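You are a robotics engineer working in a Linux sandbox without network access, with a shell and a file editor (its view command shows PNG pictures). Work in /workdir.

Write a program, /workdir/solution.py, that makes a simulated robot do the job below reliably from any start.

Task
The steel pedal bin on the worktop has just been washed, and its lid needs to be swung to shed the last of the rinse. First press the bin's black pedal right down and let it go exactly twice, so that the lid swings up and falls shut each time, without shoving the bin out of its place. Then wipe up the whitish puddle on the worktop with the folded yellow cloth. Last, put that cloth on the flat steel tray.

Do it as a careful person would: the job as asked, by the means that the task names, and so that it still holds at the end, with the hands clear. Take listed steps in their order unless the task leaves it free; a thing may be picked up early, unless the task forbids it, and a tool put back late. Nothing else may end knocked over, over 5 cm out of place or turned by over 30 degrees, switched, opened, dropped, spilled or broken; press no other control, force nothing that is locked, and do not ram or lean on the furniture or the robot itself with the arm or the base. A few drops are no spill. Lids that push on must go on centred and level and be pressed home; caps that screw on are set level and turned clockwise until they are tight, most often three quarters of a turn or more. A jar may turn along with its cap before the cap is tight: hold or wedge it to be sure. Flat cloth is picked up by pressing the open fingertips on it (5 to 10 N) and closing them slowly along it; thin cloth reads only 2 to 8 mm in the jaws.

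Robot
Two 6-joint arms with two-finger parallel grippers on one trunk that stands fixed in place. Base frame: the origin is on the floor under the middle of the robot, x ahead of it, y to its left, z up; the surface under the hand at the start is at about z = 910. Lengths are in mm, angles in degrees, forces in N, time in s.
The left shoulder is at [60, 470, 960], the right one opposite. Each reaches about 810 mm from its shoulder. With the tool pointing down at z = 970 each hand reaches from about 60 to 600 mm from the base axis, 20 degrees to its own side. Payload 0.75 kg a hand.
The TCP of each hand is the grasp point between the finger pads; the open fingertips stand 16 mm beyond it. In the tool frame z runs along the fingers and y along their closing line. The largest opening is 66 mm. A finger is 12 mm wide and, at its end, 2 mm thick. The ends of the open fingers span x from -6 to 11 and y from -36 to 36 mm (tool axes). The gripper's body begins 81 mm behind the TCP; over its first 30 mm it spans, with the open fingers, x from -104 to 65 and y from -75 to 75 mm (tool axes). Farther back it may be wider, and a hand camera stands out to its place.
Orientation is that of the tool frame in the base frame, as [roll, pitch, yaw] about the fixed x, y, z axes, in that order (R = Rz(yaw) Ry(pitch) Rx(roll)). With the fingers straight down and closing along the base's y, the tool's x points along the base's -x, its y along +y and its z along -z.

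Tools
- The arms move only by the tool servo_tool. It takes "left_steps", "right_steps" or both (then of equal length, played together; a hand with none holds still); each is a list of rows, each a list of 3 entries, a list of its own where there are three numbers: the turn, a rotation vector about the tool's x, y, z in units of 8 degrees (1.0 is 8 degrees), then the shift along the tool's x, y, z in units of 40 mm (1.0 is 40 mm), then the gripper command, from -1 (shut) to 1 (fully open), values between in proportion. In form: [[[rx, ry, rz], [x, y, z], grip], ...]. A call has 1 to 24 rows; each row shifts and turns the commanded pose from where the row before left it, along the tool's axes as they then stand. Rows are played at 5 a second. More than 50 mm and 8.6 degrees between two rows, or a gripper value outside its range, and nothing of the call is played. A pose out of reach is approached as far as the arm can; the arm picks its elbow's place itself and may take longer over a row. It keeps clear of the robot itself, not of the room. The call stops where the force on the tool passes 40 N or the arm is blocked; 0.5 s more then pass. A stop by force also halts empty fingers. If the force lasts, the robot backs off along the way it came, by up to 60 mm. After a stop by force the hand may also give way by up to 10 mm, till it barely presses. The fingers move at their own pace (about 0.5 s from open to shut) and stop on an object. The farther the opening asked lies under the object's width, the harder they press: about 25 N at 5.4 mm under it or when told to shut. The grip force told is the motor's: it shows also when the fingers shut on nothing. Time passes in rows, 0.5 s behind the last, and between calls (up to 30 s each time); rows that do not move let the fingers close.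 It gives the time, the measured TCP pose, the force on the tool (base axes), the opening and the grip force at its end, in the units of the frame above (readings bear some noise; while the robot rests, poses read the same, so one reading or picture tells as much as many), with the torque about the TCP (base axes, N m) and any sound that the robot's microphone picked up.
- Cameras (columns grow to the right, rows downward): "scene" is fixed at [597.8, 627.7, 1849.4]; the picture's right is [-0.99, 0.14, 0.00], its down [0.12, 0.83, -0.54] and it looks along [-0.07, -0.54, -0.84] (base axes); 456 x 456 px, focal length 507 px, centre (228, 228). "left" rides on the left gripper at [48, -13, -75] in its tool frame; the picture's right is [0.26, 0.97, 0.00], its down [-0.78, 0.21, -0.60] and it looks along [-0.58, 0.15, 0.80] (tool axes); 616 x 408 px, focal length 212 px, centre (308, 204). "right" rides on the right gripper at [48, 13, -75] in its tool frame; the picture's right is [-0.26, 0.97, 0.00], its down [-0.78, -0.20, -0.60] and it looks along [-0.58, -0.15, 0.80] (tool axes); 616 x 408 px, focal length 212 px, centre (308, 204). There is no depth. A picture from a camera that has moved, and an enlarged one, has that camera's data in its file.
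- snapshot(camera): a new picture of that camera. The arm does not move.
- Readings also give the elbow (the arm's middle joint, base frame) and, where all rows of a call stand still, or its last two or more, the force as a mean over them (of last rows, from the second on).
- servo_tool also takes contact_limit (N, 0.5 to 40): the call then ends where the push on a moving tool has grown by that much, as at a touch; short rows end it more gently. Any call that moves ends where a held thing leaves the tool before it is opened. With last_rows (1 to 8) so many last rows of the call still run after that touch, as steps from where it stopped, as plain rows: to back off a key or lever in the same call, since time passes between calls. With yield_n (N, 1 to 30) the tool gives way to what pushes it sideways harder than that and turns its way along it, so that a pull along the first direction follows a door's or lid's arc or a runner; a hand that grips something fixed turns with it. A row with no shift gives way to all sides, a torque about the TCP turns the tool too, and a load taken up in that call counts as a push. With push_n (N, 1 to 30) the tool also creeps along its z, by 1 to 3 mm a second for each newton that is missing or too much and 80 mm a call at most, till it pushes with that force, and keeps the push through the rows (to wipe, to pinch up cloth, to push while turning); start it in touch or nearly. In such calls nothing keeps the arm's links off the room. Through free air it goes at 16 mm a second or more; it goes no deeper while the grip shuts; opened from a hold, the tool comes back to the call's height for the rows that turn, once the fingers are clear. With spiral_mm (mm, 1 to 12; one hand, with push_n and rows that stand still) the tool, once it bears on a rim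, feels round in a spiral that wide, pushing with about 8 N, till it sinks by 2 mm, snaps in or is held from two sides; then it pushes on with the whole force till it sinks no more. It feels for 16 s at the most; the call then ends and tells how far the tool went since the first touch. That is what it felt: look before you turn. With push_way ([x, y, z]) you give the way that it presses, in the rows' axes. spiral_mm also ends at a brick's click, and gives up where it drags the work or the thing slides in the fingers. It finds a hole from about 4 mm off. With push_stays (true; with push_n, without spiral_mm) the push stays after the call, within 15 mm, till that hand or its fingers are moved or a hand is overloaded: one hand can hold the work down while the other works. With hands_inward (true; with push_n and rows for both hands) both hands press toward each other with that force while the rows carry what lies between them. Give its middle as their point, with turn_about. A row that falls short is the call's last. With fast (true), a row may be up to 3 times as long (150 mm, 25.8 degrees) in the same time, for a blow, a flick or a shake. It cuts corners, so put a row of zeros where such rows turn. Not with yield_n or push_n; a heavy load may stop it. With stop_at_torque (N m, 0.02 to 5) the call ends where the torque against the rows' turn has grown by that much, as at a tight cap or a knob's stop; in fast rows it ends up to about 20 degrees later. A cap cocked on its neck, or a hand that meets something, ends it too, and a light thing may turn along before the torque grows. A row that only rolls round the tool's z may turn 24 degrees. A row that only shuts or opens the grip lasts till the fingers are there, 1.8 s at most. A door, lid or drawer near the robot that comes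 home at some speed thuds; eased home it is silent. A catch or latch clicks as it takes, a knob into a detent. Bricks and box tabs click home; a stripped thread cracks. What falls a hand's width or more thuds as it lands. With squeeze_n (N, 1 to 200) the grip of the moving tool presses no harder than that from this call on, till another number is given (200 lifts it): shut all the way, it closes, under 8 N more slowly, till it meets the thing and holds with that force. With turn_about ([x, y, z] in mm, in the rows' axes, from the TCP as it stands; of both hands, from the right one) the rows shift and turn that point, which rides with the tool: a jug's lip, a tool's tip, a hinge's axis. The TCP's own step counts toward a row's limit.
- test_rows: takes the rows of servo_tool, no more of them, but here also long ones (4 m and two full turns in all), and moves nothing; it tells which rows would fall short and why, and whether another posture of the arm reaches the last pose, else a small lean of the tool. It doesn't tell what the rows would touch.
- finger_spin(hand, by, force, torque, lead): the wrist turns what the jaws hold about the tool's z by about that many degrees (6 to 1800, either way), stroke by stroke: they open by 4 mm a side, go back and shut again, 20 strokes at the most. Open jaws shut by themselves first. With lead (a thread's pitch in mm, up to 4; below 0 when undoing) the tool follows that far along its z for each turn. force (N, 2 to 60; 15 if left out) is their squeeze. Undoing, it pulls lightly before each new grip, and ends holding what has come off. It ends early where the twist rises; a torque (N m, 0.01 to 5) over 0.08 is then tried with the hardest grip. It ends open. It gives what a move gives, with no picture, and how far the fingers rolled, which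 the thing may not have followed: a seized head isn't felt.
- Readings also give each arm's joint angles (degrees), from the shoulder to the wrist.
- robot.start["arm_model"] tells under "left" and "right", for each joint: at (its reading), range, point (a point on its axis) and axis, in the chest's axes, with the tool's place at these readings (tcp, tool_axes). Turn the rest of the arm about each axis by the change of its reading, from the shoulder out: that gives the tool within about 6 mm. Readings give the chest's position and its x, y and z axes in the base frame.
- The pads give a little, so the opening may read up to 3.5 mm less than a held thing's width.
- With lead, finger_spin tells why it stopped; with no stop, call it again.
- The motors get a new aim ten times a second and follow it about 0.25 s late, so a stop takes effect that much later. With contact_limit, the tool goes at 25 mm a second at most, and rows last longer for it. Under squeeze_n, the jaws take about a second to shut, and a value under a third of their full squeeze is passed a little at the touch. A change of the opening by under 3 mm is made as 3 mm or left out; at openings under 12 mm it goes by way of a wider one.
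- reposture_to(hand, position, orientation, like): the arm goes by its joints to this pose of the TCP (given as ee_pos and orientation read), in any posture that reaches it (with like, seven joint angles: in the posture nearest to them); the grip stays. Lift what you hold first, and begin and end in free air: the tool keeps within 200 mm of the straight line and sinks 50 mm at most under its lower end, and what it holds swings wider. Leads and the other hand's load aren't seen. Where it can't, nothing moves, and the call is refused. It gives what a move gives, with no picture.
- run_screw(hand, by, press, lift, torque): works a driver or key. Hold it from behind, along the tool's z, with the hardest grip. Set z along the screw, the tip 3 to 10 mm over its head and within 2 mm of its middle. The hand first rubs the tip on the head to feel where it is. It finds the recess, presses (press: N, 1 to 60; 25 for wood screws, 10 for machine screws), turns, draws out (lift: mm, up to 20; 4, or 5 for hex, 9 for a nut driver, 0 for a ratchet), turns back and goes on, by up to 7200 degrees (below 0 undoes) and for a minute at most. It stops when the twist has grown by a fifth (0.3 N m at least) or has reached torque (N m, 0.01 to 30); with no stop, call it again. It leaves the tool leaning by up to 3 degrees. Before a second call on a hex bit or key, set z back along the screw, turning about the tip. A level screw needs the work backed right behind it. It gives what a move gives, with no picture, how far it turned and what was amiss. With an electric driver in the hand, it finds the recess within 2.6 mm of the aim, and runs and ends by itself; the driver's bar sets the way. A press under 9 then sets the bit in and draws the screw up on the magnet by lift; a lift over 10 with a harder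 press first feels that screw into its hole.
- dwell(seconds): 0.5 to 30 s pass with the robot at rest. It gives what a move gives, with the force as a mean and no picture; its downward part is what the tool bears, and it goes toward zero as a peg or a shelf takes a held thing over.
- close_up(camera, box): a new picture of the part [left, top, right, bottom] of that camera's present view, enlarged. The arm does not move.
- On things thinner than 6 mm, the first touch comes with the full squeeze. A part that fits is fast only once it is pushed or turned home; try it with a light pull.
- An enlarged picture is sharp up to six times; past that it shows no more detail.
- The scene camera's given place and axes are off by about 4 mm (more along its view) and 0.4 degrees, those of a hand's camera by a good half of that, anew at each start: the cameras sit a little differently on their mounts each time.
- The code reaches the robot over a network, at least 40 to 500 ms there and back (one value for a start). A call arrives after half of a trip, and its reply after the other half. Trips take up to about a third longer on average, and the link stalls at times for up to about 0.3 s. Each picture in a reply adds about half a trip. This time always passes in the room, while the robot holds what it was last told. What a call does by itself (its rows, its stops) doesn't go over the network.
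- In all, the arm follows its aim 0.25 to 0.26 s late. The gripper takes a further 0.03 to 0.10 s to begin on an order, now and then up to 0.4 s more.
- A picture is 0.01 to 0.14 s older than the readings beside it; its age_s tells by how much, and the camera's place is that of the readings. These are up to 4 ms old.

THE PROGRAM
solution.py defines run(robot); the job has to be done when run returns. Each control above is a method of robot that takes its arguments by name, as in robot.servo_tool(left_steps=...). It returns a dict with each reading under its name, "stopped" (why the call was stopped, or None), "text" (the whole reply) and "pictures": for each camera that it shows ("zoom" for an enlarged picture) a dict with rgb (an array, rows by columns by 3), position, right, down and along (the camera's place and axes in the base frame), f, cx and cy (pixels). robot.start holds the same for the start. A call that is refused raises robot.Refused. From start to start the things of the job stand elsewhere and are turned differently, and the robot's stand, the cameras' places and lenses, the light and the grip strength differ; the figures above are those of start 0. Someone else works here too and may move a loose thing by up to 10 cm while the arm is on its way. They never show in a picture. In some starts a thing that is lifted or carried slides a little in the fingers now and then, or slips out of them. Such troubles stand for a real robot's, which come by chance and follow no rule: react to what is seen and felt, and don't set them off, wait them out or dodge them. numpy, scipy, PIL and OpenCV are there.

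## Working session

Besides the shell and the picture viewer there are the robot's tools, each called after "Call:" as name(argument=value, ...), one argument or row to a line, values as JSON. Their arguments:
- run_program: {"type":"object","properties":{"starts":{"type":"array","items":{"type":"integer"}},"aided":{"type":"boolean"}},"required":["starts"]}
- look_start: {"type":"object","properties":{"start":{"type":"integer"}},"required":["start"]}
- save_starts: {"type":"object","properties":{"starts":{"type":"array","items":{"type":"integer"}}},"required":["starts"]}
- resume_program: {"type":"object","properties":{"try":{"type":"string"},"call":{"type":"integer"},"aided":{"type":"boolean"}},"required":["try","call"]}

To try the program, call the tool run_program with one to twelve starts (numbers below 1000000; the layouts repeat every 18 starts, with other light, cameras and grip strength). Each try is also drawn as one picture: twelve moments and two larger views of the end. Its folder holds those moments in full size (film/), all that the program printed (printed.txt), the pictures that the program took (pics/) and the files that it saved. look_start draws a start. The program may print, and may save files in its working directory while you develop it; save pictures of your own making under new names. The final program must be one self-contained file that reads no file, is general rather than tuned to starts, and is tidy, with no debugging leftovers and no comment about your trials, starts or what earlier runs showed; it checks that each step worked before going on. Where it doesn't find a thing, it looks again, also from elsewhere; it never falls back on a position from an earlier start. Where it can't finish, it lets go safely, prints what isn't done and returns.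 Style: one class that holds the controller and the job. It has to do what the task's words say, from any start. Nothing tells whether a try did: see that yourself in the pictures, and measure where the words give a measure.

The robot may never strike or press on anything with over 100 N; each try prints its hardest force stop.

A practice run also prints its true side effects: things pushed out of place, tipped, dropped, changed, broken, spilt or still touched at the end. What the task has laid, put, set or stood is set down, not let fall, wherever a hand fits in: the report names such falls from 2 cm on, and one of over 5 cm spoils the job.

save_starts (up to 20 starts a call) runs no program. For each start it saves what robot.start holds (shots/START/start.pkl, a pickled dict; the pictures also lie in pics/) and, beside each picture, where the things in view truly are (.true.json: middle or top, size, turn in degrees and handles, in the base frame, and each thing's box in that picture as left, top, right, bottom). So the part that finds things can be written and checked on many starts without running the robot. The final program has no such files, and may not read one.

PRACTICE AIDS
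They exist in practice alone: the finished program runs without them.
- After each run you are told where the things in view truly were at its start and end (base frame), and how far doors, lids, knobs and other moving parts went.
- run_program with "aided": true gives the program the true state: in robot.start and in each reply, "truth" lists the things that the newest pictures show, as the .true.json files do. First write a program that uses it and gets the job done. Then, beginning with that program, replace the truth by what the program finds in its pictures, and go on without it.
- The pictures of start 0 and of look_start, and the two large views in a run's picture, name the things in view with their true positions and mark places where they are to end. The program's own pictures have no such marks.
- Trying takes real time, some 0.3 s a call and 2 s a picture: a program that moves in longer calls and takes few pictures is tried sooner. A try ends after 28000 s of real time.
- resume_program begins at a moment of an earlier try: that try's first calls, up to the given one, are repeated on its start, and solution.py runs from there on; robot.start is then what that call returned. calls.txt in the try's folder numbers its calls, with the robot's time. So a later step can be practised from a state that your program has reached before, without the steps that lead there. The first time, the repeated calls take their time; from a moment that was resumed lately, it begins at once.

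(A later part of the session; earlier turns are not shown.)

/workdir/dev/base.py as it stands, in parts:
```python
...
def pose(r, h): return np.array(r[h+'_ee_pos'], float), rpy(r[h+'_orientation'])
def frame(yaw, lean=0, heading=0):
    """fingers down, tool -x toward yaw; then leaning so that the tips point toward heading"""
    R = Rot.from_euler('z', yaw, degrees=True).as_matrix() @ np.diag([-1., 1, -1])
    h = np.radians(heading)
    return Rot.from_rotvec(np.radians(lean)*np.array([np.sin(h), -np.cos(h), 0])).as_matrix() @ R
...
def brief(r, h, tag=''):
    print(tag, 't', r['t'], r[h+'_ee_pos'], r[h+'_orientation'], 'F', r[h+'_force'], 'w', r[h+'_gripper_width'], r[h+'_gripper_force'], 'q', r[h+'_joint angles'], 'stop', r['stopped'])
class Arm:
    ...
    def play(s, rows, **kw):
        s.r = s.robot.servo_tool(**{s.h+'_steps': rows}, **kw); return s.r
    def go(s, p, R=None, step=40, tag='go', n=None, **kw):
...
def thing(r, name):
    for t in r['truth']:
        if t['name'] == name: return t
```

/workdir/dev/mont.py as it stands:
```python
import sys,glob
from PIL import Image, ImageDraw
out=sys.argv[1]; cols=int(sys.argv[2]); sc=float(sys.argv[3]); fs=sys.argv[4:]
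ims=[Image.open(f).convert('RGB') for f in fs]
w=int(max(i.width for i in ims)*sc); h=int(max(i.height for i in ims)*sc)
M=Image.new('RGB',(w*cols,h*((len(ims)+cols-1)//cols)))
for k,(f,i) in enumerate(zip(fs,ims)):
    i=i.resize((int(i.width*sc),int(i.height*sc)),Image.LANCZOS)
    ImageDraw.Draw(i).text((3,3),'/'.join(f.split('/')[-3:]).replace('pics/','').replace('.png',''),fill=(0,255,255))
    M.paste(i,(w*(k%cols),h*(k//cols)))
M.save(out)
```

```bash
cd /workdir; d=$(ls -d runs/* | tail -1); cut -c1-200 $d/printed.txt | sed "s/'name': 'folded cleaning cloth', //;s/'size': .161.0, 168.0, 20.0., //;s/ q \[.*\] stop None//"; python3 dev/mont.py t.png 5 0.55 $(ls $d/pics/*.png | grep -v /000)
```

```text
===== 0 8 20 {'centre': [476.0, 197.0, 920.0], 'yaw': -95.0, 'tilt': 0, 'foot_top_z': [909.0, 931.0]}
go [ 476.  197. 1000.] t 2.1 [472.0, 197.8, 1002.9] [-179.9, -0.5, 175.0] F [-17.0, 11.9, -5.3] w 66.0 0.1
go [476. 197. 952.] t 3.8 [475.8, 196.5, 959.3] [-179.3, 0.3, 175.1] F [2.5, -2.8, 6.3] w 66.0 0.0
free torque [-0.26274974  0.32413357 -0.03      ]
push t 6.6 [476.8, 195.7, 947.9] [-178.9, 0.8, 174.7] F [6.9, -4.4, 11.9] w 65.6 0.1
torque [ 0.35950165 -0.02141412  0.05      ]
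roll 0.8987541218512625 t 8.3 [477.0, 195.7, 947.6] [-178.3, 0.7, 174.9] F [13.1, -8.4, 15.7] w 65.6 0.0
torque [0.05528293 0.5180272  0.05188083]
pinch t 11.5 [476.1, 193.9, 947.6] [-177.9, 0.7, 174.9] F [5.5, -5.2, 14.6] w 44.2 4.2
{'centre': [477.0, 198.0, 920.0], 'yaw': -96.0, 'tilt': 0, 'foot_top_z': [909.0, 931.0]} [ 0.05902205  0.21455208 -0.0733744 ]
pinch t 15.6 [475.5, 193.2, 947.4] [-177.9, 0.8, 174.8] F [7.8, -6.5, 17.2] w 21.2 2.8
{'centre': [478.0, 203.0, 920.0], 'yaw': -96.0, 'tilt': 0, 'foot_top_z': [909.0, 931.0]} [-0.23747457  0.61248405 -0.03961204]
pinch t 19.6 [475.9, 194.1, 947.7] [-177.8, 1.0, 174.9] F [7.0, -5.5, 17.3] w 0.0 19.6
{'centre': [479.0, 205.0, 921.0], 'yaw': -96.0, 'tilt': 0, 'foot_top_z': [909.0, 933.0]} [-0.20372769  0.5392732  -0.03846354]
go [ 475.9  194.1 1047.7] t 23.0 [473.9, 197.1, 1031.9] [-178.7, -0.3, 174.6] F [-19.7, 12.0, -9.8] w 0.0 19.3
{'centre': [478.0, 207.0, 920.0], 'yaw': -96.0, 'tilt': 0, 'foot_top_z': [909.0, 931.0]}
===== 1 8 20 {'centre': [478.0, 207.0, 920.0], 'yaw': -96.0, 'tilt': 0, 'foot_top_z': [909.0, 931.0]}
go [ 478.  207. 1000.] t 26.8 [479.4, 205.1, 998.0] [-179.4, 0.3, 84.2] F [8.3, -5.9, 4.5] w 66.0 0.1
go [478. 207. 952.] t 28.4 [479.8, 205.3, 955.4] [-180.0, 0.6, 84.0] F [6.3, -4.2, 5.3] w 66.0 0.0
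free torque [ 0.40563338  0.12830262 -0.03      ]
push t 31.3 [480.2, 205.5, 947.6] [179.4, 0.8, 83.9] F [2.7, -1.1, 10.5] w 66.0 0.1
torque [0.21407602 0.02777512 0.03      ]
roll 0.5351900529768002 t 32.9 [480.2, 205.5, 947.5] [179.4, 0.9, 83.9] F [0.6, -0.6, 16.6] w 66.0 0.0
torque [ 0.90964363  0.42714486 -0.01399044]
roll 1.0 t 34.7 [480.3, 205.5, 947.3] [179.7, 1.1, 83.8] F [2.7, -1.8, 20.2] w 66.0 0.3
torque [0.97926016 0.42112873 0.03873148]
roll 1.0 t 36.3 [481.0, 205.0, 947.0] [-179.4, 1.3, 83.8] F [5.1, -3.3, 21.2] w 65.2 0.0
torque [-0.04715793  0.31635413 -0.01400699]
pinch t 39.7 [483.2, 204.4, 947.1] [-179.5, 1.2, 83.8] F [2.9, -1.0, 17.1] w 44.0 3.9
{'centre': [474.0, 208.0, 920.0], 'yaw': -96.0, 'tilt': 0, 'foot_top_z': [909.0, 932.0]} [ 0.20410077  0.21965493 -0.00972551]
pinch t 43.1 [483.7, 204.3, 947.2] [-179.6, 1.3, 83.8] F [0.8, 0.2, 13.2] w 21.2 2.4
{'centre': [465.0, 210.0, 921.0], 'yaw': -96.0, 'tilt': 0, 'foot_top_z': [909.0, 933.0]} [-0.32974514 -0.07498931  0.02333984]
pinch t 48.1 [483.4, 204.3, 947.1] [-179.5, 1.2, 83.9] F [-0.7, 1.8, 14.5] w 0.0 19.8
{'centre': [454.0, 213.0, 921.0], 'yaw': -96.0, 'tilt': 0, 'foot_top_z': [909.0, 933.0]} [ 0.05808837  0.07382024 -0.01327829]
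go [ 483.4  204.3 1047.1] t 51.5 [479.2, 207.7, 1028.5] [-177.4, 0.3, 83.7] F [-22.0, 13.6, -9.9] w 0.0 19.6
{'centre': [450.0, 215.0, 920.0], 'yaw': -96.0, 'tilt': 0, 'foot_top_z': [909.0, 931.0]}
===== 0 15 20 {'centre': [450.0, 215.0, 920.0], 'yaw': -96.0, 'tilt': 0, 'foot_top_z': [909.0, 931.0]}
go [ 450.  215. 1000.] t 55.2 [452.2, 213.9, 987.3] [-180.0, -1.7, 173.8] F [19.7, -12.5, 3.6] w 65.6 0.1
go [450. 215. 952.] t 56.9 [450.9, 214.3, 950.6] [-179.5, -0.6, 174.2] F [11.0, -5.7, 4.0] w 65.6 0.1
free torque [-0.13143848  0.37579772  0.01      ]
push t 59.8 [452.5, 213.0, 947.7] [-178.5, 1.2, 174.0] F [4.1, -2.1, 18.5] w 65.0 0.0
torque [0.30453819 0.60146196 0.17      ]
roll 0.761345466867518 t 61.4 [452.9, 212.6, 947.5] [-178.1, 1.5, 173.9] F [7.0, -2.8, 21.3] w 64.8 0.1
torque [0.19618606 0.62510921 0.16170808]
roll 0.4904651572229344 t 63.1 [452.9, 212.8, 947.5] [-177.7, 1.7, 173.9] F [4.4, -3.4, 18.8] w 64.8 0.0
torque [-0.5292172   0.22650531 -0.00494952]
roll -1.0 t 64.8 [452.9, 212.7, 947.4] [-177.8, 1.8, 173.9] F [2.6, 0.6, 22.1] w 64.8 0.0
torque [0.31499103 0.70130293 0.08691868]
roll 0.7874775826844315 t 66.6 [453.0, 212.7, 947.4] [-177.8, 1.9, 173.9] F [2.5, 0.2, 19.6] w 64.8 0.1
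torque [0.23235349 0.29965034 0.12458544]
roll 0.5808837182982595 t 68.2 [452.9, 212.8, 947.5] [-177.7, 1.9, 173.9] F [5.0, -3.8, 21.3] w 64.8 0.1
torque [-0.63655407  0.44853544 -0.02269077]
roll -1.0 t 69.9 [452.9, 212.8, 947.5] [-177.7, 1.9, 173.9] F [4.9, -2.0, 19.3] w 64.8 0.1
torque [-0.42197042  0.57777764  0.0437488 ]
roll -1.0 t 71.6 [452.8, 212.7, 947.6] [-178.2, 2.2, 173.9] F [1.5, 0.3, 21.6] w 65.0 0.0
torque [0.47465219 0.59282879 0.12393271]
roll 1.0 t 73.2 [452.8, 212.6, 947.5] [-178.0, 2.1, 173.9] F [-1.6, 1.3, 21.3] w 65.0 0.1
pinch t 76.6 [453.2, 212.3, 947.5] [-177.9, 2.3, 173.7] F [3.9, -2.9, 25.9] w 44.8 4.3
{'centre': [452.0, 209.0, 923.0], 'yaw': -96.0, 'tilt': 0, 'foot_top_z': [907.0, 939.0]} [-0.61773895  0.62894897  0.08319724]
pinch t 80.0 [453.6, 211.1, 947.6] [-177.7, 2.6, 174.2] F [3.1, -4.1, 21.5] w 21.6 5.2
{'centre': [452.0, 209.0, 920.0], 'yaw': -96.0, 'tilt': 0, 'foot_top_z': [909.0, 931.0]} [-0.26332452  0.26909099  0.00708782]
pinch t 84.3 [452.9, 211.0, 947.6] [-177.7, 2.4, 174.2] F [-6.4, 3.5, 18.8] w 0.0 19.3
{'centre': [452.0, 210.0, 920.0], 'yaw': -96.0, 'tilt': 0, 'foot_top_z': [909.0, 931.0]} [-0.18220985  0.37127366  0.01598233]
go [ 452.9  211.  1047.6] t 87.8 [450.2, 214.4, 1011.5] [-179.5, -1.2, 174.1] F [-5.7, 2.6, -6.9] w 0.0 19.2
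{'centre': [449.0, 213.0, 920.0], 'yaw': -96.0, 'tilt': 0, 'foot_top_z': [909.0, 931.0]}
===== 1 15 20 {'centre': [449.0, 213.0, 920.0], 'yaw': -96.0, 'tilt': 0, 'foot_top_z': [909.0, 931.0]}
go [ 449.  213. 1000.] t 91.6 [450.3, 213.7, 1007.0] [-179.2, 0.0, 84.4] F [11.3, -6.6, 5.0] w 65.8 0.1
go [449. 213. 952.] t 93.2 [450.2, 213.0, 967.1] [179.8, 0.5, 84.2] F [5.3, -2.0, 5.0] w 65.8 0.0
free torque [0.38311471 0.20105501 0.01      ]
push t 96.1 [450.6, 212.6, 948.0] [178.7, 1.0, 84.0] F [-2.7, 2.2, 17.1] w 66.0 0.6
torque [0.55531929 0.21312083 0.08      ]
roll 1.0 t 97.8 [450.8, 212.6, 947.8] [179.0, 1.4, 84.0] F [1.0, 0.7, 24.0] w 66.0 0.5
torque [1.14465537 0.46403784 0.06191085]
roll 1.0 t 99.6 [450.8, 212.5, 947.6] [179.5, 1.4, 83.9] F [-5.3, 5.3, 22.1] w 66.0 0.6
torque [1.06195777 0.44463435 0.08453398]
roll 1.0 t 101.3 [451.1, 212.6, 947.3] [-179.7, 1.5, 83.9] F [-9.5, 7.1, 22.5] w 66.0 0.8
torque [0.85050997 0.34773992 0.08191296]
roll 1.0 t 103.1 [452.1, 212.3, 947.3] [-179.0, 1.6, 83.9] F [-7.8, 5.5, 23.5] w 64.8 0.1
torque [-0.32825229  0.41557905 -0.02906012]
roll -0.8206307131113821 t 104.8 [453.0, 211.2, 947.2] [-179.4, 1.9, 84.1] F [-4.8, 2.9, 17.2] w 64.8 0.1
torque [-0.83432308 -0.09648471 -0.05473301]
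roll -1.0 t 106.5 [453.4, 211.0, 947.4] [-179.9, 1.7, 84.1] F [5.4, -2.3, 21.9] w 66.0 0.2
torque [ 0.45067071 -0.01376719  0.09058906]
roll 1.0 t 108.2 [452.9, 211.2, 947.3] [-179.7, 1.8, 84.1] F [-0.4, 0.7, 22.1] w 65.0 0.1
torque [0.91591534 0.49117032 0.06285546]
roll 1.0 t 109.9 [453.1, 211.0, 947.3] [-179.2, 1.6, 84.1] F [-3.1, 3.0, 23.5] w 65.4 0.1
pinch t 113.9 [455.8, 210.7, 947.0] [-179.4, 1.8, 84.1] F [5.9, -1.8, 26.3] w 44.4 2.8
{'centre': [446.0, 212.0, 921.0], 'yaw': -96.0, 'tilt': 0, 'foot_top_z': [909.0, 933.0]} [0.01514161 0.24638095 0.08226274]
pinch t 117.6 [456.3, 210.7, 947.1] [-179.5, 1.8, 84.1] F [0.8, 1.5, 20.7] w 21.4 4.5
{'centre': [438.0, 214.0, 921.0], 'yaw': -95.0, 'tilt': 0, 'foot_top_z': [909.0, 934.0]} [-0.5208249   0.11840935  0.04148074]
pinch t 125.4 [456.3, 210.6, 947.0] [-179.3, 1.7, 84.2] F [6.8, -3.6, 24.4] w 0.0 19.9
{'centre': [426.0, 217.0, 921.0], 'yaw': -96.0, 'tilt': 0, 'foot_top_z': [909.0, 933.0]} [-0.27533028  0.06186162  0.03558621]
go [ 456.3  210.6 1047. ] t 128.8 [449.2, 213.7, 1015.1] [-175.0, 0.0, 84.1] F [-10.7, 7.1, -8.5] w 0.0 19.9
{'centre': [419.0, 221.0, 920.0], 'yaw': -96.0, 'tilt': 0, 'foot_top_z': [909.0, 931.0]}
```

View /workdir/t.png

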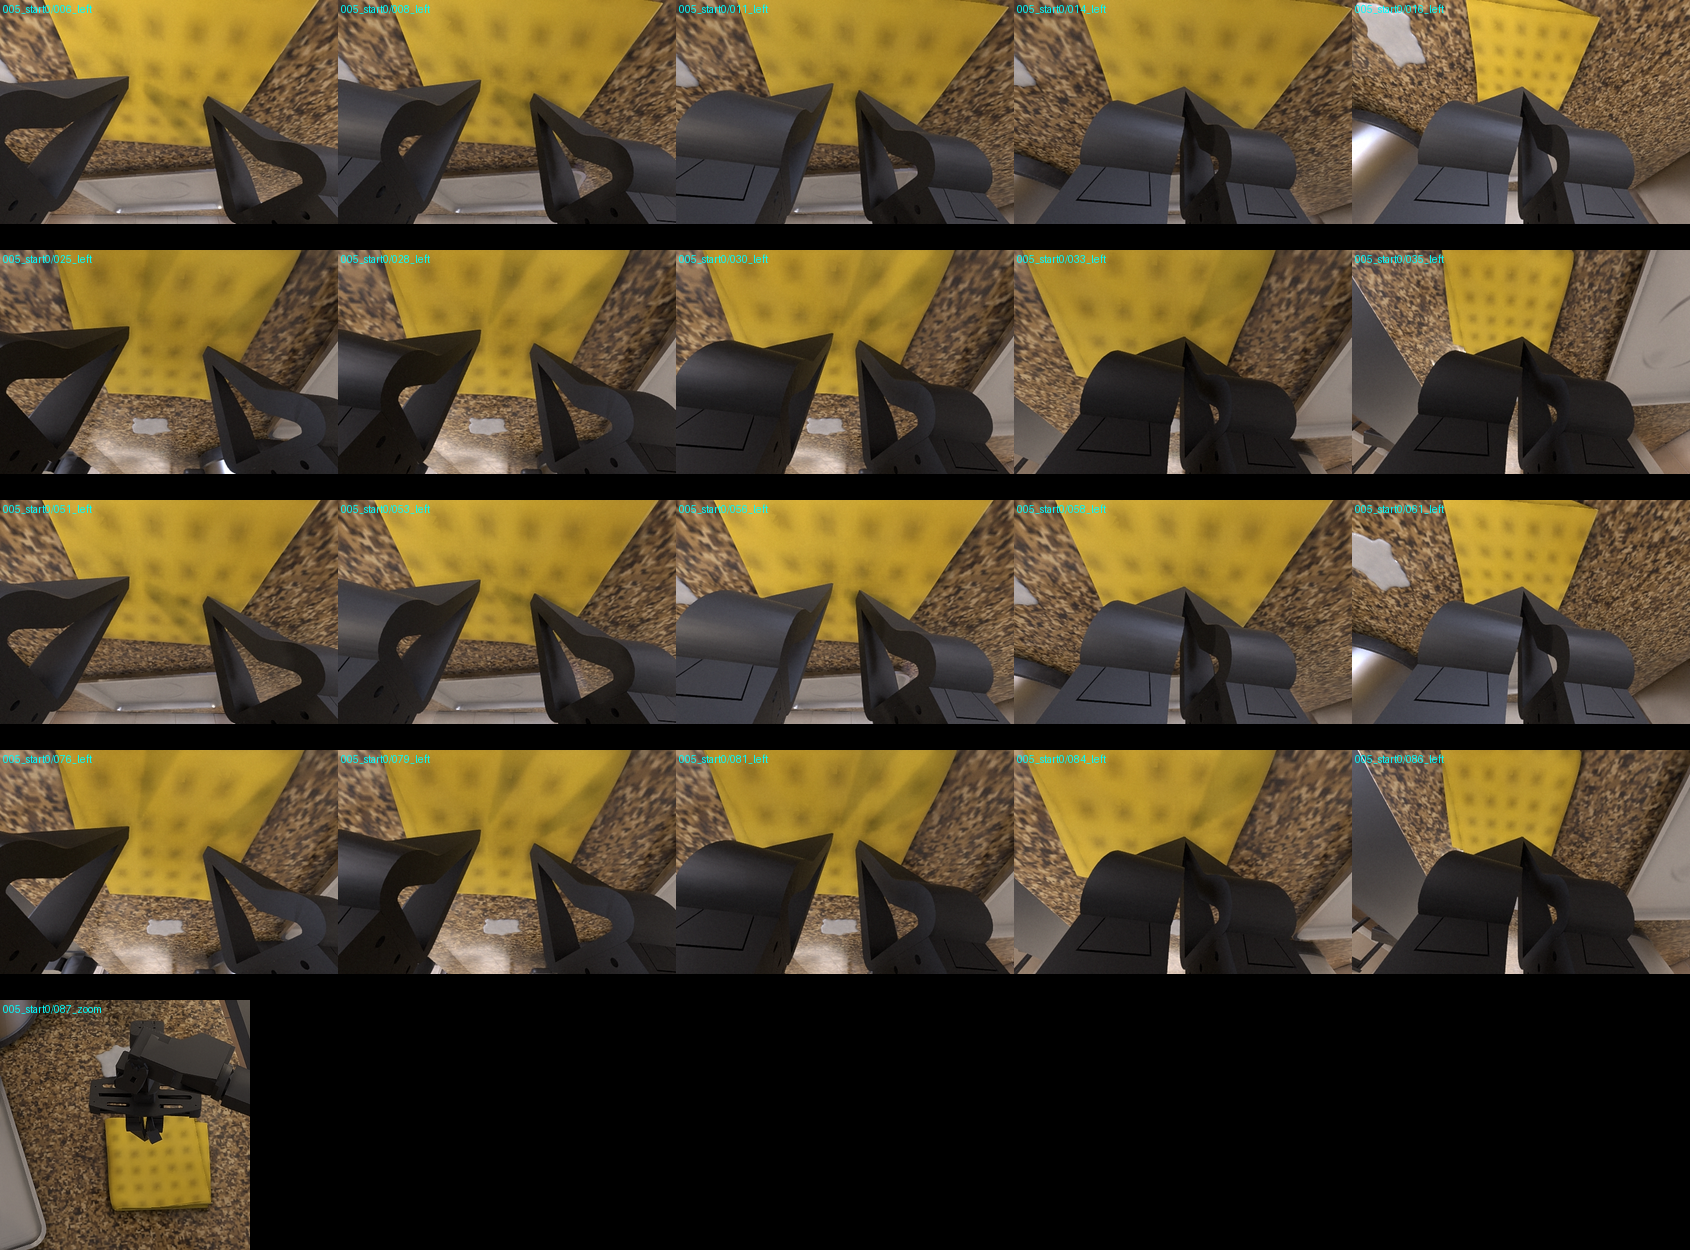

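```bash
cd /workdir; cat >> dev/base.py <<'EOF'
def cloth(r):
    t = thing(r,'folded cleaning cloth')
    return t and (t['centre'], t['yaw'], t['tilt'], t['foot_top_z'], t['size'])
def proj(pic, P):
    d = np.asarray(P,float)-pic['position']; z = d@pic['along']
    return np.stack([pic['cx']+pic['f']*(d@pic['right'])/z, pic['cy']+pic['f']*(d@pic['down'])/z],-1)
STILL=[[0,0,0],[0,0,0]]
EOF
cat dev/base.py > solution.py; cat >> solution.py <<'EOF'
def run(robot):
    L = Arm(robot,'left'); A = Arm(robot,'right')
    r = robot.start
    A.go([300,-450,1130], frame(0))
    A.go([380,-60,1050], frame(65,45,65))
    A.go([395,-20,960])
    robot.snapshot(camera='right')
    def side(): 
        r=robot.close_up(camera='right', box=[200,110,420,256]); print(cloth(r)); return r
    side()
    for (off, push) in [((0,0),20),((0,-60),15),((-60,0),15)]:
        cl = thing(r,'folded cleaning cloth'); print('=====',off,push,cl)
        c = np.array(cl['centre'])+[*off,0]
        yaw = (cl['yaw']+45)%90-45
        L.grip=1
        R = frame(yaw)@Rot.from_euler('x',1,degrees=True).as_matrix()
        L.go([c[0],c[1],1000], R)
        r=L.go([c[0],c[1],952], step=15)
        r = L.play([STILL+[1]]*10, push_n=push); brief(r,'left','push'); 
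        side()
        for gs in np.array_split(np.linspace(0.9,-1,12),3):
            r = L.play([STILL+[float(g)] for g in gs]+[STILL+[float(gs[-1])]]*2, push_n=push); brief(r,'left','pinch')
            side()
        L.grip=-1
        L.p,_ = pose(r,'left')
        r=L.go(L.p+[0,0,100], step=10)
        L.p,_ = pose(r,'left')
        r=side()
        if L.r['left_gripper_width']>1: break
EOF
```

```text
(no output)
```

Call:
run_program(
  starts=[0],
  aided=true,
)

```text
start 0: the program ran to its end; ended at 64 s after 41 calls; force stops 1, the hardest at 40 N; side effects: spare rag was laid on the spill, not wiped over it; picture: runs/006_start0/film.png
truly, at the start (base frame, mm): pedal middle [550.0, -150.0, 949.0], turned to -0.0 degrees (shut 0.0, open 6.0); folded cleaning cloth middle [476.0, 197.0, 920.0], turned -95.0 degrees; steel serving tray middle [747.0, 191.0, 919.0], turned -169.0 degrees; microwave door middle [528.0, -913.0, 1064.0], turned to 0.0 degrees (shut 0.0, open 100.0); cutlery drawer middle [553.0, -776.0, 757.0], slid to 0.0 (shut 0.0, open 360.0)
truly, at the end (base frame, mm): pedal middle [550.0, -150.0, 949.0], turned to -0.0 degrees (shut 0.0, open 6.0); folded cleaning cloth middle [475.0, 151.0, 920.0], turned -93.0 degrees; steel serving tray middle [747.0, 191.0, 919.0], turned -169.0 degrees; gadget drawer middle [453.0, -170.0, 757.0], slid to 0.0 (shut 0.0, open 360.0); pedal bin middle [700.0, -150.0, 1082.0], turned -90.0 degrees; towel drawer middle [453.0, 400.0, 757.0], slid to 0.0 (shut 0.0, open 360.0)
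truly, parts that move: pedal turns from 0 (shut) to 6 (open) degrees: -0 at the start, -0 to -0 on the way, -0 at the end; microwave door turns from 0 (shut) to 100 (open) degrees: 0 at the start, 0 to 0 on the way, 0 at the end; cutlery drawer slides from 0 (shut) to 360 (open) mm: 0 at the start, 0 to 0 on the way, 0 at the end; gadget drawer slides from 0 (shut) to 360 (open) mm: 0 at the start, 0 to 0 on the way, 0 at the end; pedal bin lid turns from 0 (shut) to 94 (open) degrees: -0 at the start, -0 to -0 on the way, -0 at the end; towel drawer slides from 0 (shut) to 360 (open) mm: 0 at the start, 0 to 0 on the way, 0 at the end
p None
([473.0, 161.0, 929.0], -94.0, 24, [901.0, 957.0], [161.0, 168.0, 20.0])
pinch t 38.7 [475.9, 110.4, 948.1] [-177.7, 1.9, 176.3] F [4.5, -2.5, 21.9] w 24.4 4.1 q [40.6, 40.4, 0.0, 50.1, 0.7, 86.6, 36.8] stop None
([475.0, 160.0, 921.0], -94.0, 2, [908.0, 934.0], [161.0, 168.0, 20.0])
pinch t 42.1 [476.2, 109.9, 948.0] [-177.6, 2.0, 176.2] F [-6.7, 7.5, 18.9] w 0.0 19.7 q [40.6, 40.4, 0.0, 50.1, 0.8, 86.5, 36.7] stop None
([475.0, 159.0, 920.0], -94.0, 0, [909.0, 932.0], [161.0, 168.0, 20.0])
go [ 476.2  109.9 1048. ] t 45.5 [473.4, 109.4, 1022.1] [-178.7, 0.0, 176.1] F [-9.2, 8.8, -2.7] w 0.0 19.5 q [40.7, 51.3, 0.0, 15.1, 1.2, 113.0, 37.3] stop None
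([473.0, 160.0, 920.0], -94.0, 0, [909.0, 931.0], [161.0, 168.0, 20.0])
===== (-60, 0) 15 {'name': 'folded cleaning cloth', 'centre': [473.0, 160.0, 920.0], 'size': [161.0, 168.0, 20.0], 'yaw': -94.0, 'tilt': 0, 'foot_top_z': [909.0, 931.0]}
go [ 413.  160. 1000.] t 47.6 [413.6, 157.3, 987.7] [-179.7, -1.6, 176.3] F [16.3, -13.1, 3.7] w 65.6 0.1 q [41.0, 24.1, 0.0, 70.2, 1.2, 86.8, 37.1] stop None
go [413. 160. 952.] t 49.3 [411.5, 158.8, 948.9] [-179.0, -0.6, 176.3] F [8.9, -8.0, 3.8] w 65.6 0.1 q [41.0, 23.8, 0.0, 78.1, 1.2, 78.1, 37.0] stop None
push t 52.2 [413.1, 156.9, 947.9] [-177.8, 0.9, 176.0] F [7.4, -6.4, 21.0] w 65.0 0.1 q [41.1, 23.0, 0.0, 79.6, 1.2, 75.4, 36.7] stop None
([474.0, 158.0, 920.0], -94.0, 0, [909.0, 931.0], [161.0, 168.0, 20.0])
pinch t 55.0 [414.0, 157.0, 947.8] [-177.8, 1.5, 176.1] F [5.0, -3.9, 20.3] w 46.4 3.7 q [41.1, 22.8, 0.0, 79.9, 0.9, 74.8, 37.0] stop None
([474.0, 153.0, 930.0], -93.0, 0, [900.0, 961.0], [161.0, 168.0, 20.0])
pinch t 57.8 [414.6, 157.8, 947.9] [-177.8, 1.5, 176.3] F [2.0, 0.9, 20.6] w 25.6 5.6 q [41.0, 22.8, 0.0, 80.0, 0.9, 74.7, 36.9] stop None
([475.0, 151.0, 920.0], -93.0, 0, [909.0, 931.0], [161.0, 168.0, 20.0])
pinch t 59.7 [414.9, 157.7, 948.2] [-177.7, 1.6, 175.9] F [-2.0, 0.9, 0.9] w 11.2 0.1 q [40.9, 22.7, 0.0, 80.0, 1.0, 74.6, 36.5] stop stopped in row 2 (left hand): the force on the tool passed its limit at 40 N (the readings are from after the stop); the commanded pose is now the measured one
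([475.0, 151.0, 920.0], -93.0, 0, [909.0, 931.0], [161.0, 168.0, 20.0])
go [ 414.9  157.7 1048.2] t 63.1 [413.4, 159.6, 1035.8] [-178.6, 0.5, 176.2] F [-1.6, 2.3, -9.0] w 0.0 17.5 q [40.9, 21.8, 0.0, 64.5, 0.8, 92.5, 37.1] stop None
     ['stops so far: 1, the hardest at 40 N']
([475.0, 151.0, 920.0], -93.0, 0, [909.0, 931.0], [161.0, 168.0, 20.0])
```

```bash
cd /workdir; cat > dev/show.sh <<'EOF'
d=${D:-$(ls -d runs/* | tail -1)}
cut -c1-200 $d/printed.txt | sed "s/'name': 'folded cleaning cloth', //;s/'size': .161.0, 168.0, 20.0., //;s/ q \[.*\] stop None//"
python3 dev/mont.py t.png ${1:-4} ${2:-0.7} $(ls $d/pics/*.png | grep -v /000)
EOF
sh dev/show.sh 4 0.7
```

```text
go [ 300. -450. 1130.] t 2.1 [303.5, -450.0, 1127.4] [-179.6, -0.4, -179.8] F [11.1, 0.2, 8.0] w 66.0 0.0
go [ 380.  -60. 1050.] t 5.2 [376.3, -65.0, 1042.2] [-178.7, 43.3, -114.2] F [-8.9, -9.9, -2.5] w 66.0 0.1
go [395. -20. 960.] t 6.6 [393.8, -24.2, 953.2] [-178.7, 43.7, -114.0] F [-6.9, -6.0, 3.0] w 66.0 0.0
([476.0, 197.0, 920.0], -95.0, 0, [909.0, 931.0], [161.0, 168.0, 20.0])
===== (0, 0) 20 {'centre': [476.0, 197.0, 920.0], 'yaw': -95.0, 'tilt': 0, 'foot_top_z': [909.0, 931.0]}
go [ 476.  197. 1000.] t 10.0 [471.7, 198.1, 1004.0] [-178.9, -0.5, 174.9] F [-17.8, 11.4, -5.1] w 66.0 0.1
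go [476. 197. 952.] t 11.6 [476.1, 195.7, 959.6] [-178.4, 0.2, 174.9] F [3.8, -2.1, 6.2] w 66.0 0.0
push t 14.5 [478.0, 194.2, 947.3] [-177.7, 1.7, 174.8] F [7.2, -4.1, 26.5] w 65.6 0.1
([478.0, 195.0, 921.0], -96.0, 0, [909.0, 933.0], [161.0, 168.0, 20.0])
pinch t 17.1 [479.6, 195.5, 947.5] [-177.7, 2.3, 174.9] F [9.5, -3.8, 31.1] w 46.8 3.7
([478.0, 192.0, 921.0], -95.0, 0, [909.0, 933.0], [161.0, 168.0, 20.0])
pinch t 20.1 [481.6, 197.5, 947.7] [-177.7, 2.6, 175.1] F [7.0, 0.1, 29.4] w 24.0 2.6
([478.0, 183.0, 921.0], -95.0, 0, [908.0, 934.0], [161.0, 168.0, 20.0])
pinch t 23.5 [483.9, 198.3, 947.4] [-177.6, 3.2, 175.3] F [6.5, 0.1, 34.2] w 0.0 19.5
([478.0, 171.0, 921.0], -94.0, 0, [909.0, 933.0], [161.0, 168.0, 20.0])
go [ 483.9  198.3 1047.4] t 27.2 [476.3, 197.0, 1009.5] [-178.7, -0.5, 175.0] F [-14.7, 9.5, -8.9] w 0.0 19.6
([473.0, 171.0, 920.0], -94.0, 0, [909.0, 931.0], [161.0, 168.0, 20.0])
===== (0, -60) 15 {'centre': [473.0, 171.0, 920.0], 'yaw': -94.0, 'tilt': 0, 'foot_top_z': [909.0, 931.0]}
go [ 473.  111. 1000.] t 29.1 [472.0, 111.2, 1007.0] [-178.6, -0.2, 175.6] F [-21.1, 17.8, -7.9] w 65.8 0.0
go [473. 111. 952.] t 30.7 [472.6, 110.0, 947.2] [-179.4, -1.3, 176.2] F [22.2, -19.0, 8.4] w 66.0 0.1
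push t 33.6 [472.7, 109.5, 947.8] [-178.1, 0.9, 176.3] F [13.8, -11.4, 21.6] w 66.0 0.1
([473.0, 170.0, 920.0], -94.0, 0, [909.0, 932.0], [161.0, 168.0, 20.0])
pinch t 36.1 [474.6, 108.4, 947.9] [-177.8, 2.0, 176.2] F [6.7, -5.0, 25.0] w 45.6 0.7
([473.0, 161.0, 929.0], -94.0, 24, [901.0, 957.0], [161.0, 168.0, 20.0])
pinch t 38.7 [475.9, 110.4, 948.1] [-177.7, 1.9, 176.3] F [4.5, -2.5, 21.9] w 24.4 4.1
([475.0, 160.0, 921.0], -94.0, 2, [908.0, 934.0], [161.0, 168.0, 20.0])
pinch t 42.1 [476.2, 109.9, 948.0] [-177.6, 2.0, 176.2] F [-6.7, 7.5, 18.9] w 0.0 19.7
([475.0, 159.0, 920.0], -94.0, 0, [909.0, 932.0], [161.0, 168.0, 20.0])
go [ 476.2  109.9 1048. ] t 45.5 [473.4, 109.4, 1022.1] [-178.7, 0.0, 176.1] F [-9.2, 8.8, -2.7] w 0.0 19.5
([473.0, 160.0, 920.0], -94.0, 0, [909.0, 931.0], [161.0, 168.0, 20.0])
===== (-60, 0) 15 {'centre': [473.0, 160.0, 920.0], 'yaw': -94.0, 'tilt': 0, 'foot_top_z': [909.0, 931.0]}
go [ 413.  160. 1000.] t 47.6 [413.6, 157.3, 987.7] [-179.7, -1.6, 176.3] F [16.3, -13.1, 3.7] w 65.6 0.1
go [413. 160. 952.] t 49.3 [411.5, 158.8, 948.9] [-179.0, -0.6, 176.3] F [8.9, -8.0, 3.8] w 65.6 0.1
push t 52.2 [413.1, 156.9, 947.9] [-177.8, 0.9, 176.0] F [7.4, -6.4, 21.0] w 65.0 0.1
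([474.0, 158.0, 920.0], -94.0, 0, [909.0, 931.0], [161.0, 168.0, 20.0])
pinch t 55.0 [414.0, 157.0, 947.8] [-177.8, 1.5, 176.1] F [5.0, -3.9, 20.3] w 46.4 3.7
([474.0, 153.0, 930.0], -93.0, 0, [900.0, 961.0], [161.0, 168.0, 20.0])
pinch t 57.8 [414.6, 157.8, 947.9] [-177.8, 1.5, 176.3] F [2.0, 0.9, 20.6] w 25.6 5.6
([475.0, 151.0, 920.0], -93.0, 0, [909.0, 931.0], [161.0, 168.0, 20.0])
pinch t 59.7 [414.9, 157.7, 948.2] [-177.7, 1.6, 175.9] F [-2.0, 0.9, 0.9] w 11.2 0.1 q [40.9, 22.7, 0.0, 80.0, 1.0, 74.6, 36.5] stop stopped in row 2 (left hand): the force on the tool passed its lim
([475.0, 151.0, 920.0], -93.0, 0, [909.0, 931.0], [161.0, 168.0, 20.0])
go [ 414.9  157.7 1048.2] t 63.1 [413.4, 159.6, 1035.8] [-178.6, 0.5, 176.2] F [-1.6, 2.3, -9.0] w 0.0 17.5
     ['stops so far: 1, the hardest at 40 N']
([475.0, 151.0, 920.0], -93.0, 0, [909.0, 931.0], [161.0, 168.0, 20.0])
```

View /workdir/t.png

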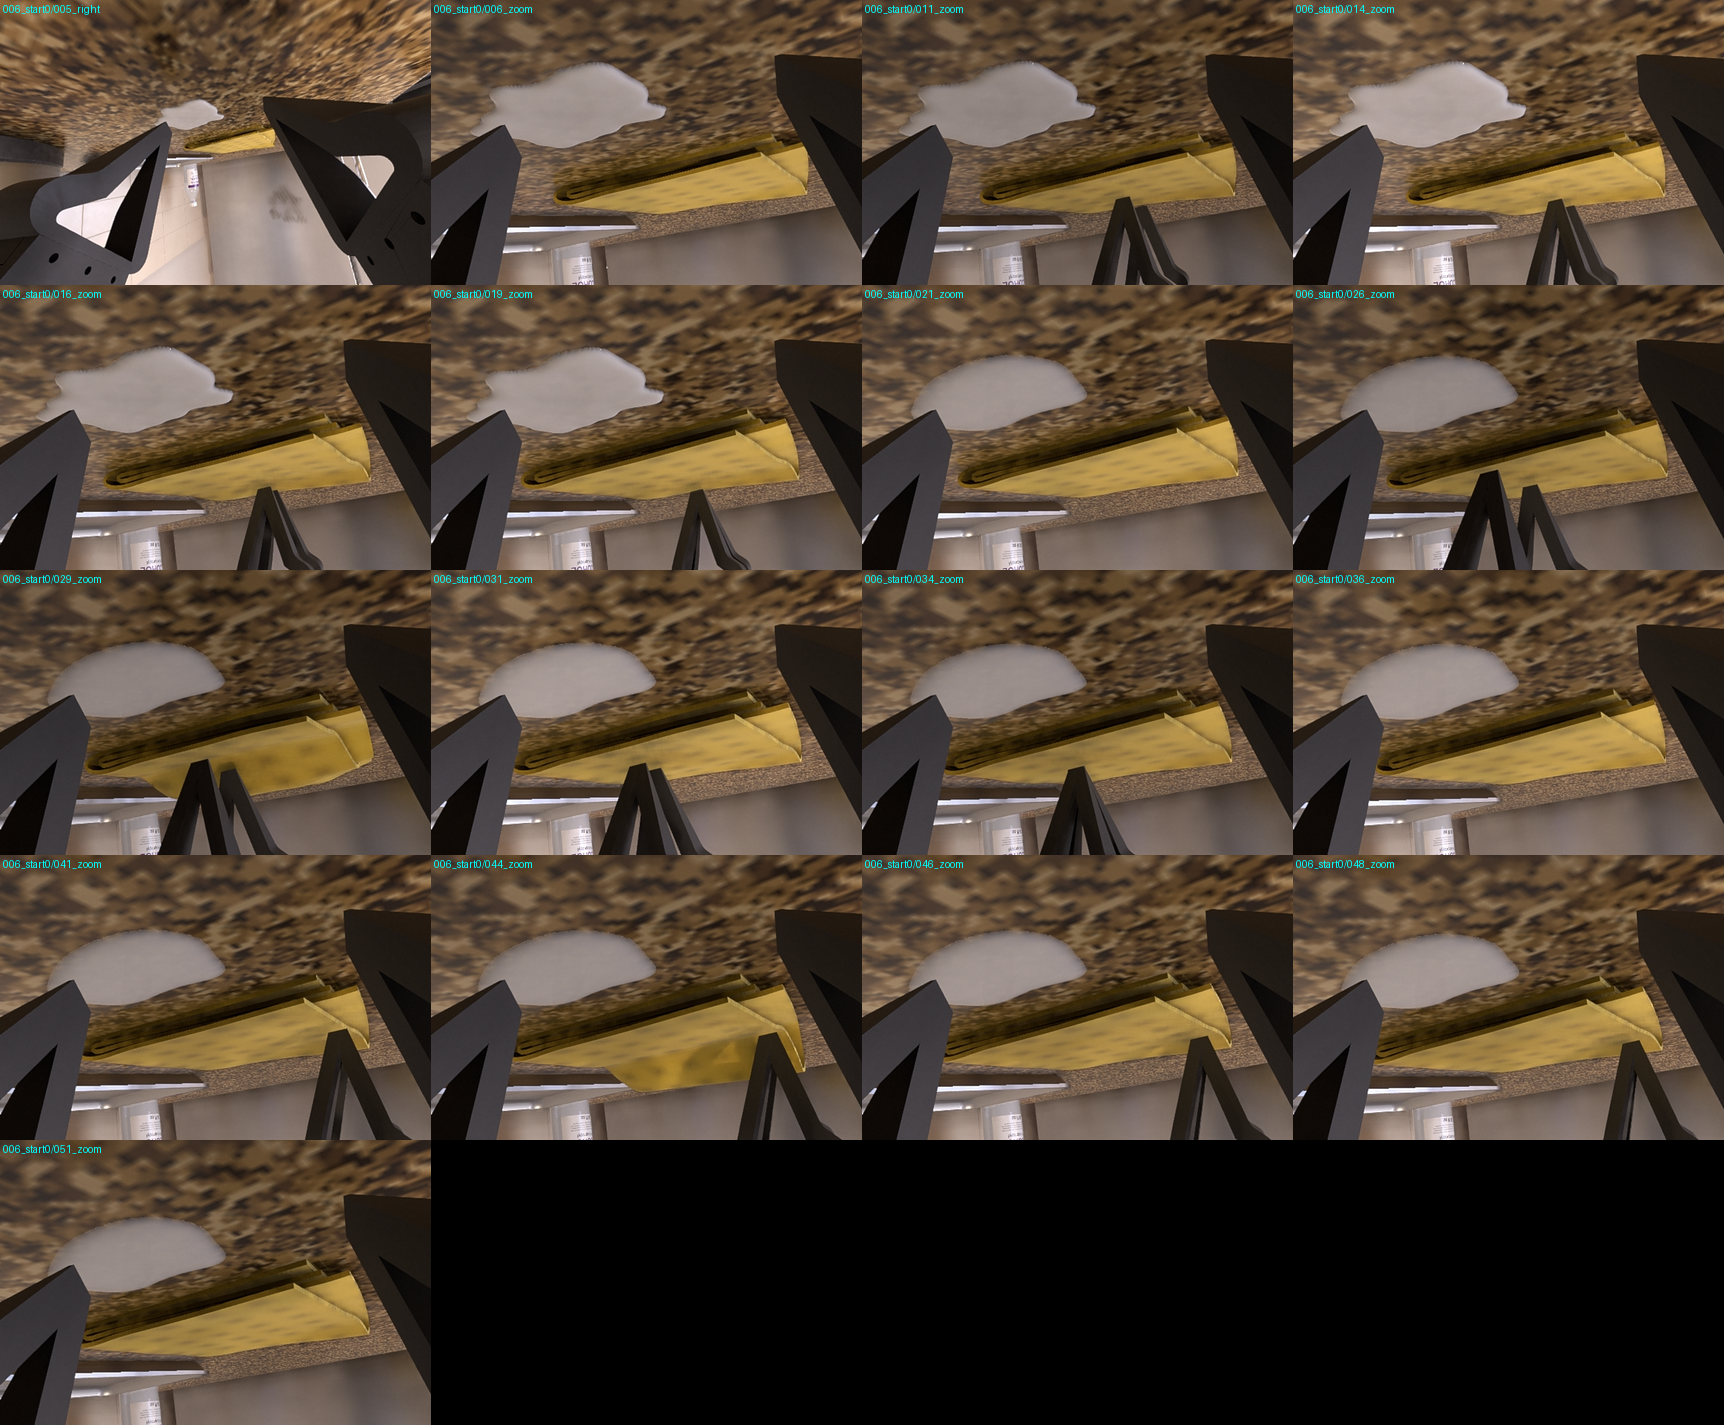

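```bash
cd /workdir; cat >> dev/base.py <<'EOF'
def unit(a): return np.array([np.cos(np.radians(a)), np.sin(np.radians(a)), 0.])
EOF
cat dev/base.py > solution.py; cat >> solution.py <<'EOF'
def run(robot):
    L = Arm(robot,'left'); A = Arm(robot,'right')
    r = robot.start
    A.go([300,-450,1130], frame(0))
    A.go([440,-60,1050], frame(90,45,90))
    A.go([440,20,955])
    def side(): 
        r=robot.close_up(camera='right', box=[190,100,430,260]); print(cloth(r)); return r
    r=side()
    # name, offset along closing axis, tool roll, push
    for (off, th, push) in [(-27,0,5),(-13,0,5),(0,0,4),(-54,18,8),(-54,25,8)]:
        cl = thing(r,'folded cleaning cloth'); print('=====',off,th,push)
        h = (cl['yaw']+90)%180-90
        c = np.array(cl['centre'])+off*unit(h)
        L.grip=1
        R = frame(h-90, th+2.5, h)
        c = c - 16*R[:,2]*[1,1,0]
        L.go([c[0],c[1],1000], R)
        r=L.go([c[0],c[1],952-th*.4], step=15)
        way = (R.T@[0,0,-1]).tolist()
        kw = dict(push_n=push, push_way=way)
        r = L.play([STILL+[1]]*10, **kw); brief(r,'left','push'); print((R.T@r['left_wrist_torque']).round(2))
        side()
        for gs in np.array_split(np.linspace(0.9,-1,18),3):
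            r = L.play([STILL+[float(g)] for g in gs]+[STILL+[float(gs[-1])]]*2, **kw); brief(r,'left','pinch')
            side()
        L.grip=-1
        L.p,_ = pose(r,'left')
        r=L.go(L.p+[0,0,100], step=10)
        L.p,_ = pose(r,'left')
        r=side()
        if L.r['left_gripper_width']>1: break
EOF
```

```text
(no output)
```

Call:
run_program(
  starts=[2],
  aided=true,
)

```text
start 2: the program ran to its end; ended at 141 s after 52 calls; force stops 0; side effects: spare rag is still touched; spare rag was laid on the spill, not wiped over it; picture: runs/007_start2/film.png
truly, at the start (base frame, mm): pedal middle [550.0, -200.0, 949.0], turned to -0.0 degrees (shut 0.0, open 6.0); folded cleaning cloth middle [476.0, 196.0, 920.0], turned -168.0 degrees; steel serving tray middle [760.0, 236.0, 919.0], turned 90.0 degrees; microwave door middle [528.0, -963.0, 1064.0], turned to 0.0 degrees (shut 0.0, open 100.0); cutlery drawer middle [553.0, -826.0, 757.0], slid to 0.0 (shut 0.0, open 360.0); towel drawer middle [453.0, 350.0, 757.0], slid to 0.0 (shut 0.0, open 360.0)
truly, at the end (base frame, mm): pedal middle [550.0, -200.0, 949.0], turned to -0.0 degrees (shut 0.0, open 6.0); folded cleaning cloth middle [540.0, 192.0, 958.0], turned -180.0 degrees; steel serving tray middle [781.0, 236.0, 919.0], turned 91.0 degrees; towel drawer middle [453.0, 350.0, 757.0], slid to 0.0 (shut 0.0, open 360.0); gadget drawer middle [453.0, -220.0, 757.0], slid to 0.0 (shut 0.0, open 360.0); pedal bin middle [700.0, -200.0, 1082.0], turned -90.0 degrees
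truly, parts that move: pedal turns from 0 (shut) to 6 (open) degrees: -0 at the start, -0 to -0 on the way, -0 at the end; microwave door turns from 0 (shut) to 100 (open) degrees: 0 at the start, 0 to 0 on the way, 0 at the end; cutlery drawer slides from 0 (shut) to 360 (open) mm: 0 at the start, 0 to 0 on the way, 0 at the end; towel drawer slides from 0 (shut) to 360 (open) mm: 0 at the start, 0 to 0 on the way, 0 at the end; gadget drawer slides from 0 (shut) to 360 (open) mm: 0 at the start, 0 to 0 on the way, 0 at the end; pedal bin lid turns from 0 (shut) to 94 (open) degrees: -0 at the start, -0 to -0 on the way, -0 at the end
, 7.9] w 65.7 0.0 q [30.9, 39.3, 0.0, 51.9, -0.9, 86.9, -58.1] stop None
[0.27 0.19 0.02]
([526.0, 195.0, 920.0], -179.0, 0, [909.0, 931.0], [161.0, 168.0, 20.0])
pinch t 52.1 [526.9, 193.5, 948.2] [177.2, 0.6, 91.0] F [17.8, -11.0, 17.1] w 44.5 1.0 q [31.0, 38.6, 0.0, 53.3, -1.0, 85.5, -58.0] stop None
([530.0, 194.0, 920.0], -179.0, 0, [909.0, 931.0], [161.0, 168.0, 20.0])
pinch t 54.8 [526.6, 193.2, 947.3] [177.2, 0.7, 90.9] F [-10.7, 5.1, 2.5] w 22.4 0.9 q [31.0, 38.4, 0.0, 53.7, -0.9, 85.1, -58.1] stop None
([532.0, 194.0, 920.0], -179.0, 0, [909.0, 931.0], [161.0, 168.0, 20.0])
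pinch t 58.3 [527.2, 192.9, 946.5] [176.9, 0.9, 90.8] F [18.3, -12.4, 16.4] w 0.0 17.9 q [31.0, 38.3, 0.0, 54.0, -0.9, 84.6, -58.1] stop None
([535.0, 193.0, 920.0], -179.0, 0, [909.0, 931.0], [161.0, 168.0, 20.0])
go [ 527.2  192.9 1046.5] t 61.3 [524.8, 194.8, 1040.8] [177.5, 0.6, 90.9] F [-27.0, 15.5, -11.6] w 0.0 17.2 q [30.9, 43.9, 0.0, 25.5, -0.9, 108.2, -58.5] stop None
([534.0, 193.0, 920.0], -179.0, 0, [909.0, 931.0], [161.0, 168.0, 20.0])
===== -54 18 8
go [ 474.4  192.  1000. ] t 63.0 [477.7, 192.1, 986.9] [161.2, -0.4, 91.4] F [17.1, -12.6, 2.2] w 65.7 0.0 q [38.5, 19.3, 0.0, 79.8, -13.3, 67.1, -46.5] stop None
go [474.4 192.  944.8] t 64.5 [476.7, 191.9, 952.1] [159.2, 0.8, 91.1] F [3.3, -2.0, 6.0] w 65.7 0.0 q [38.7, 19.3, 0.0, 87.1, -14.9, 57.8, -43.9] stop None
push t 67.2 [477.8, 191.3, 937.3] [158.9, 0.7, 90.8] F [0.1, -2.2, 13.5] w 65.7 0.0 q [38.8, 20.2, 0.0, 88.7, -15.7, 55.1, -43.2] stop None
[ 0.41 -0.05  0.12]
([534.0, 193.0, 920.0], -179.0, 0, [909.0, 931.0], [161.0, 168.0, 20.0])
pinch t 74.7 [477.6, 189.2, 934.1] [158.1, 1.2, 91.1] F [1.4, -3.4, 13.2] w 48.3 9.3 q [39.1, 20.2, 0.0, 89.5, -16.3, 53.7, -41.8] stop None
([539.0, 191.0, 920.0], -178.0, 0, [909.0, 931.0], [161.0, 168.0, 20.0])
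pinch t 106.0 [477.4, 189.3, 934.2] [158.0, 1.3, 91.1] F [-1.6, -1.5, 10.3] w 47.5 20.3 q [39.1, 20.1, 0.0, 89.7, -16.3, 53.4, -41.8] stop None
([539.0, 191.0, 920.0], -178.0, 0, [909.0, 931.0], [161.0, 168.0, 20.0])
pinch t 137.5 [477.3, 189.3, 934.3] [158.0, 1.4, 91.1] F [-3.3, 0.9, 11.2] w 47.1 19.3 q [39.0, 20.1, 0.0, 89.8, -16.2, 53.4, -41.8] stop None
([539.0, 191.0, 920.0], -178.0, 0, [909.0, 931.0], [161.0, 168.0, 20.0])
go [ 477.3  189.3 1034.3] t 140.5 [474.9, 191.6, 1002.8] [161.5, -1.1, 90.9] F [-0.2, 0.5, -10.6] w 19.8 21.9 q [38.8, 18.8, 0.0, 77.4, -13.4, 70.5, -47.5] stop None
([540.0, 192.0, 958.0], -180.0, 37, [907.0, 1009.0], [161.0, 168.0, 20.0])
```

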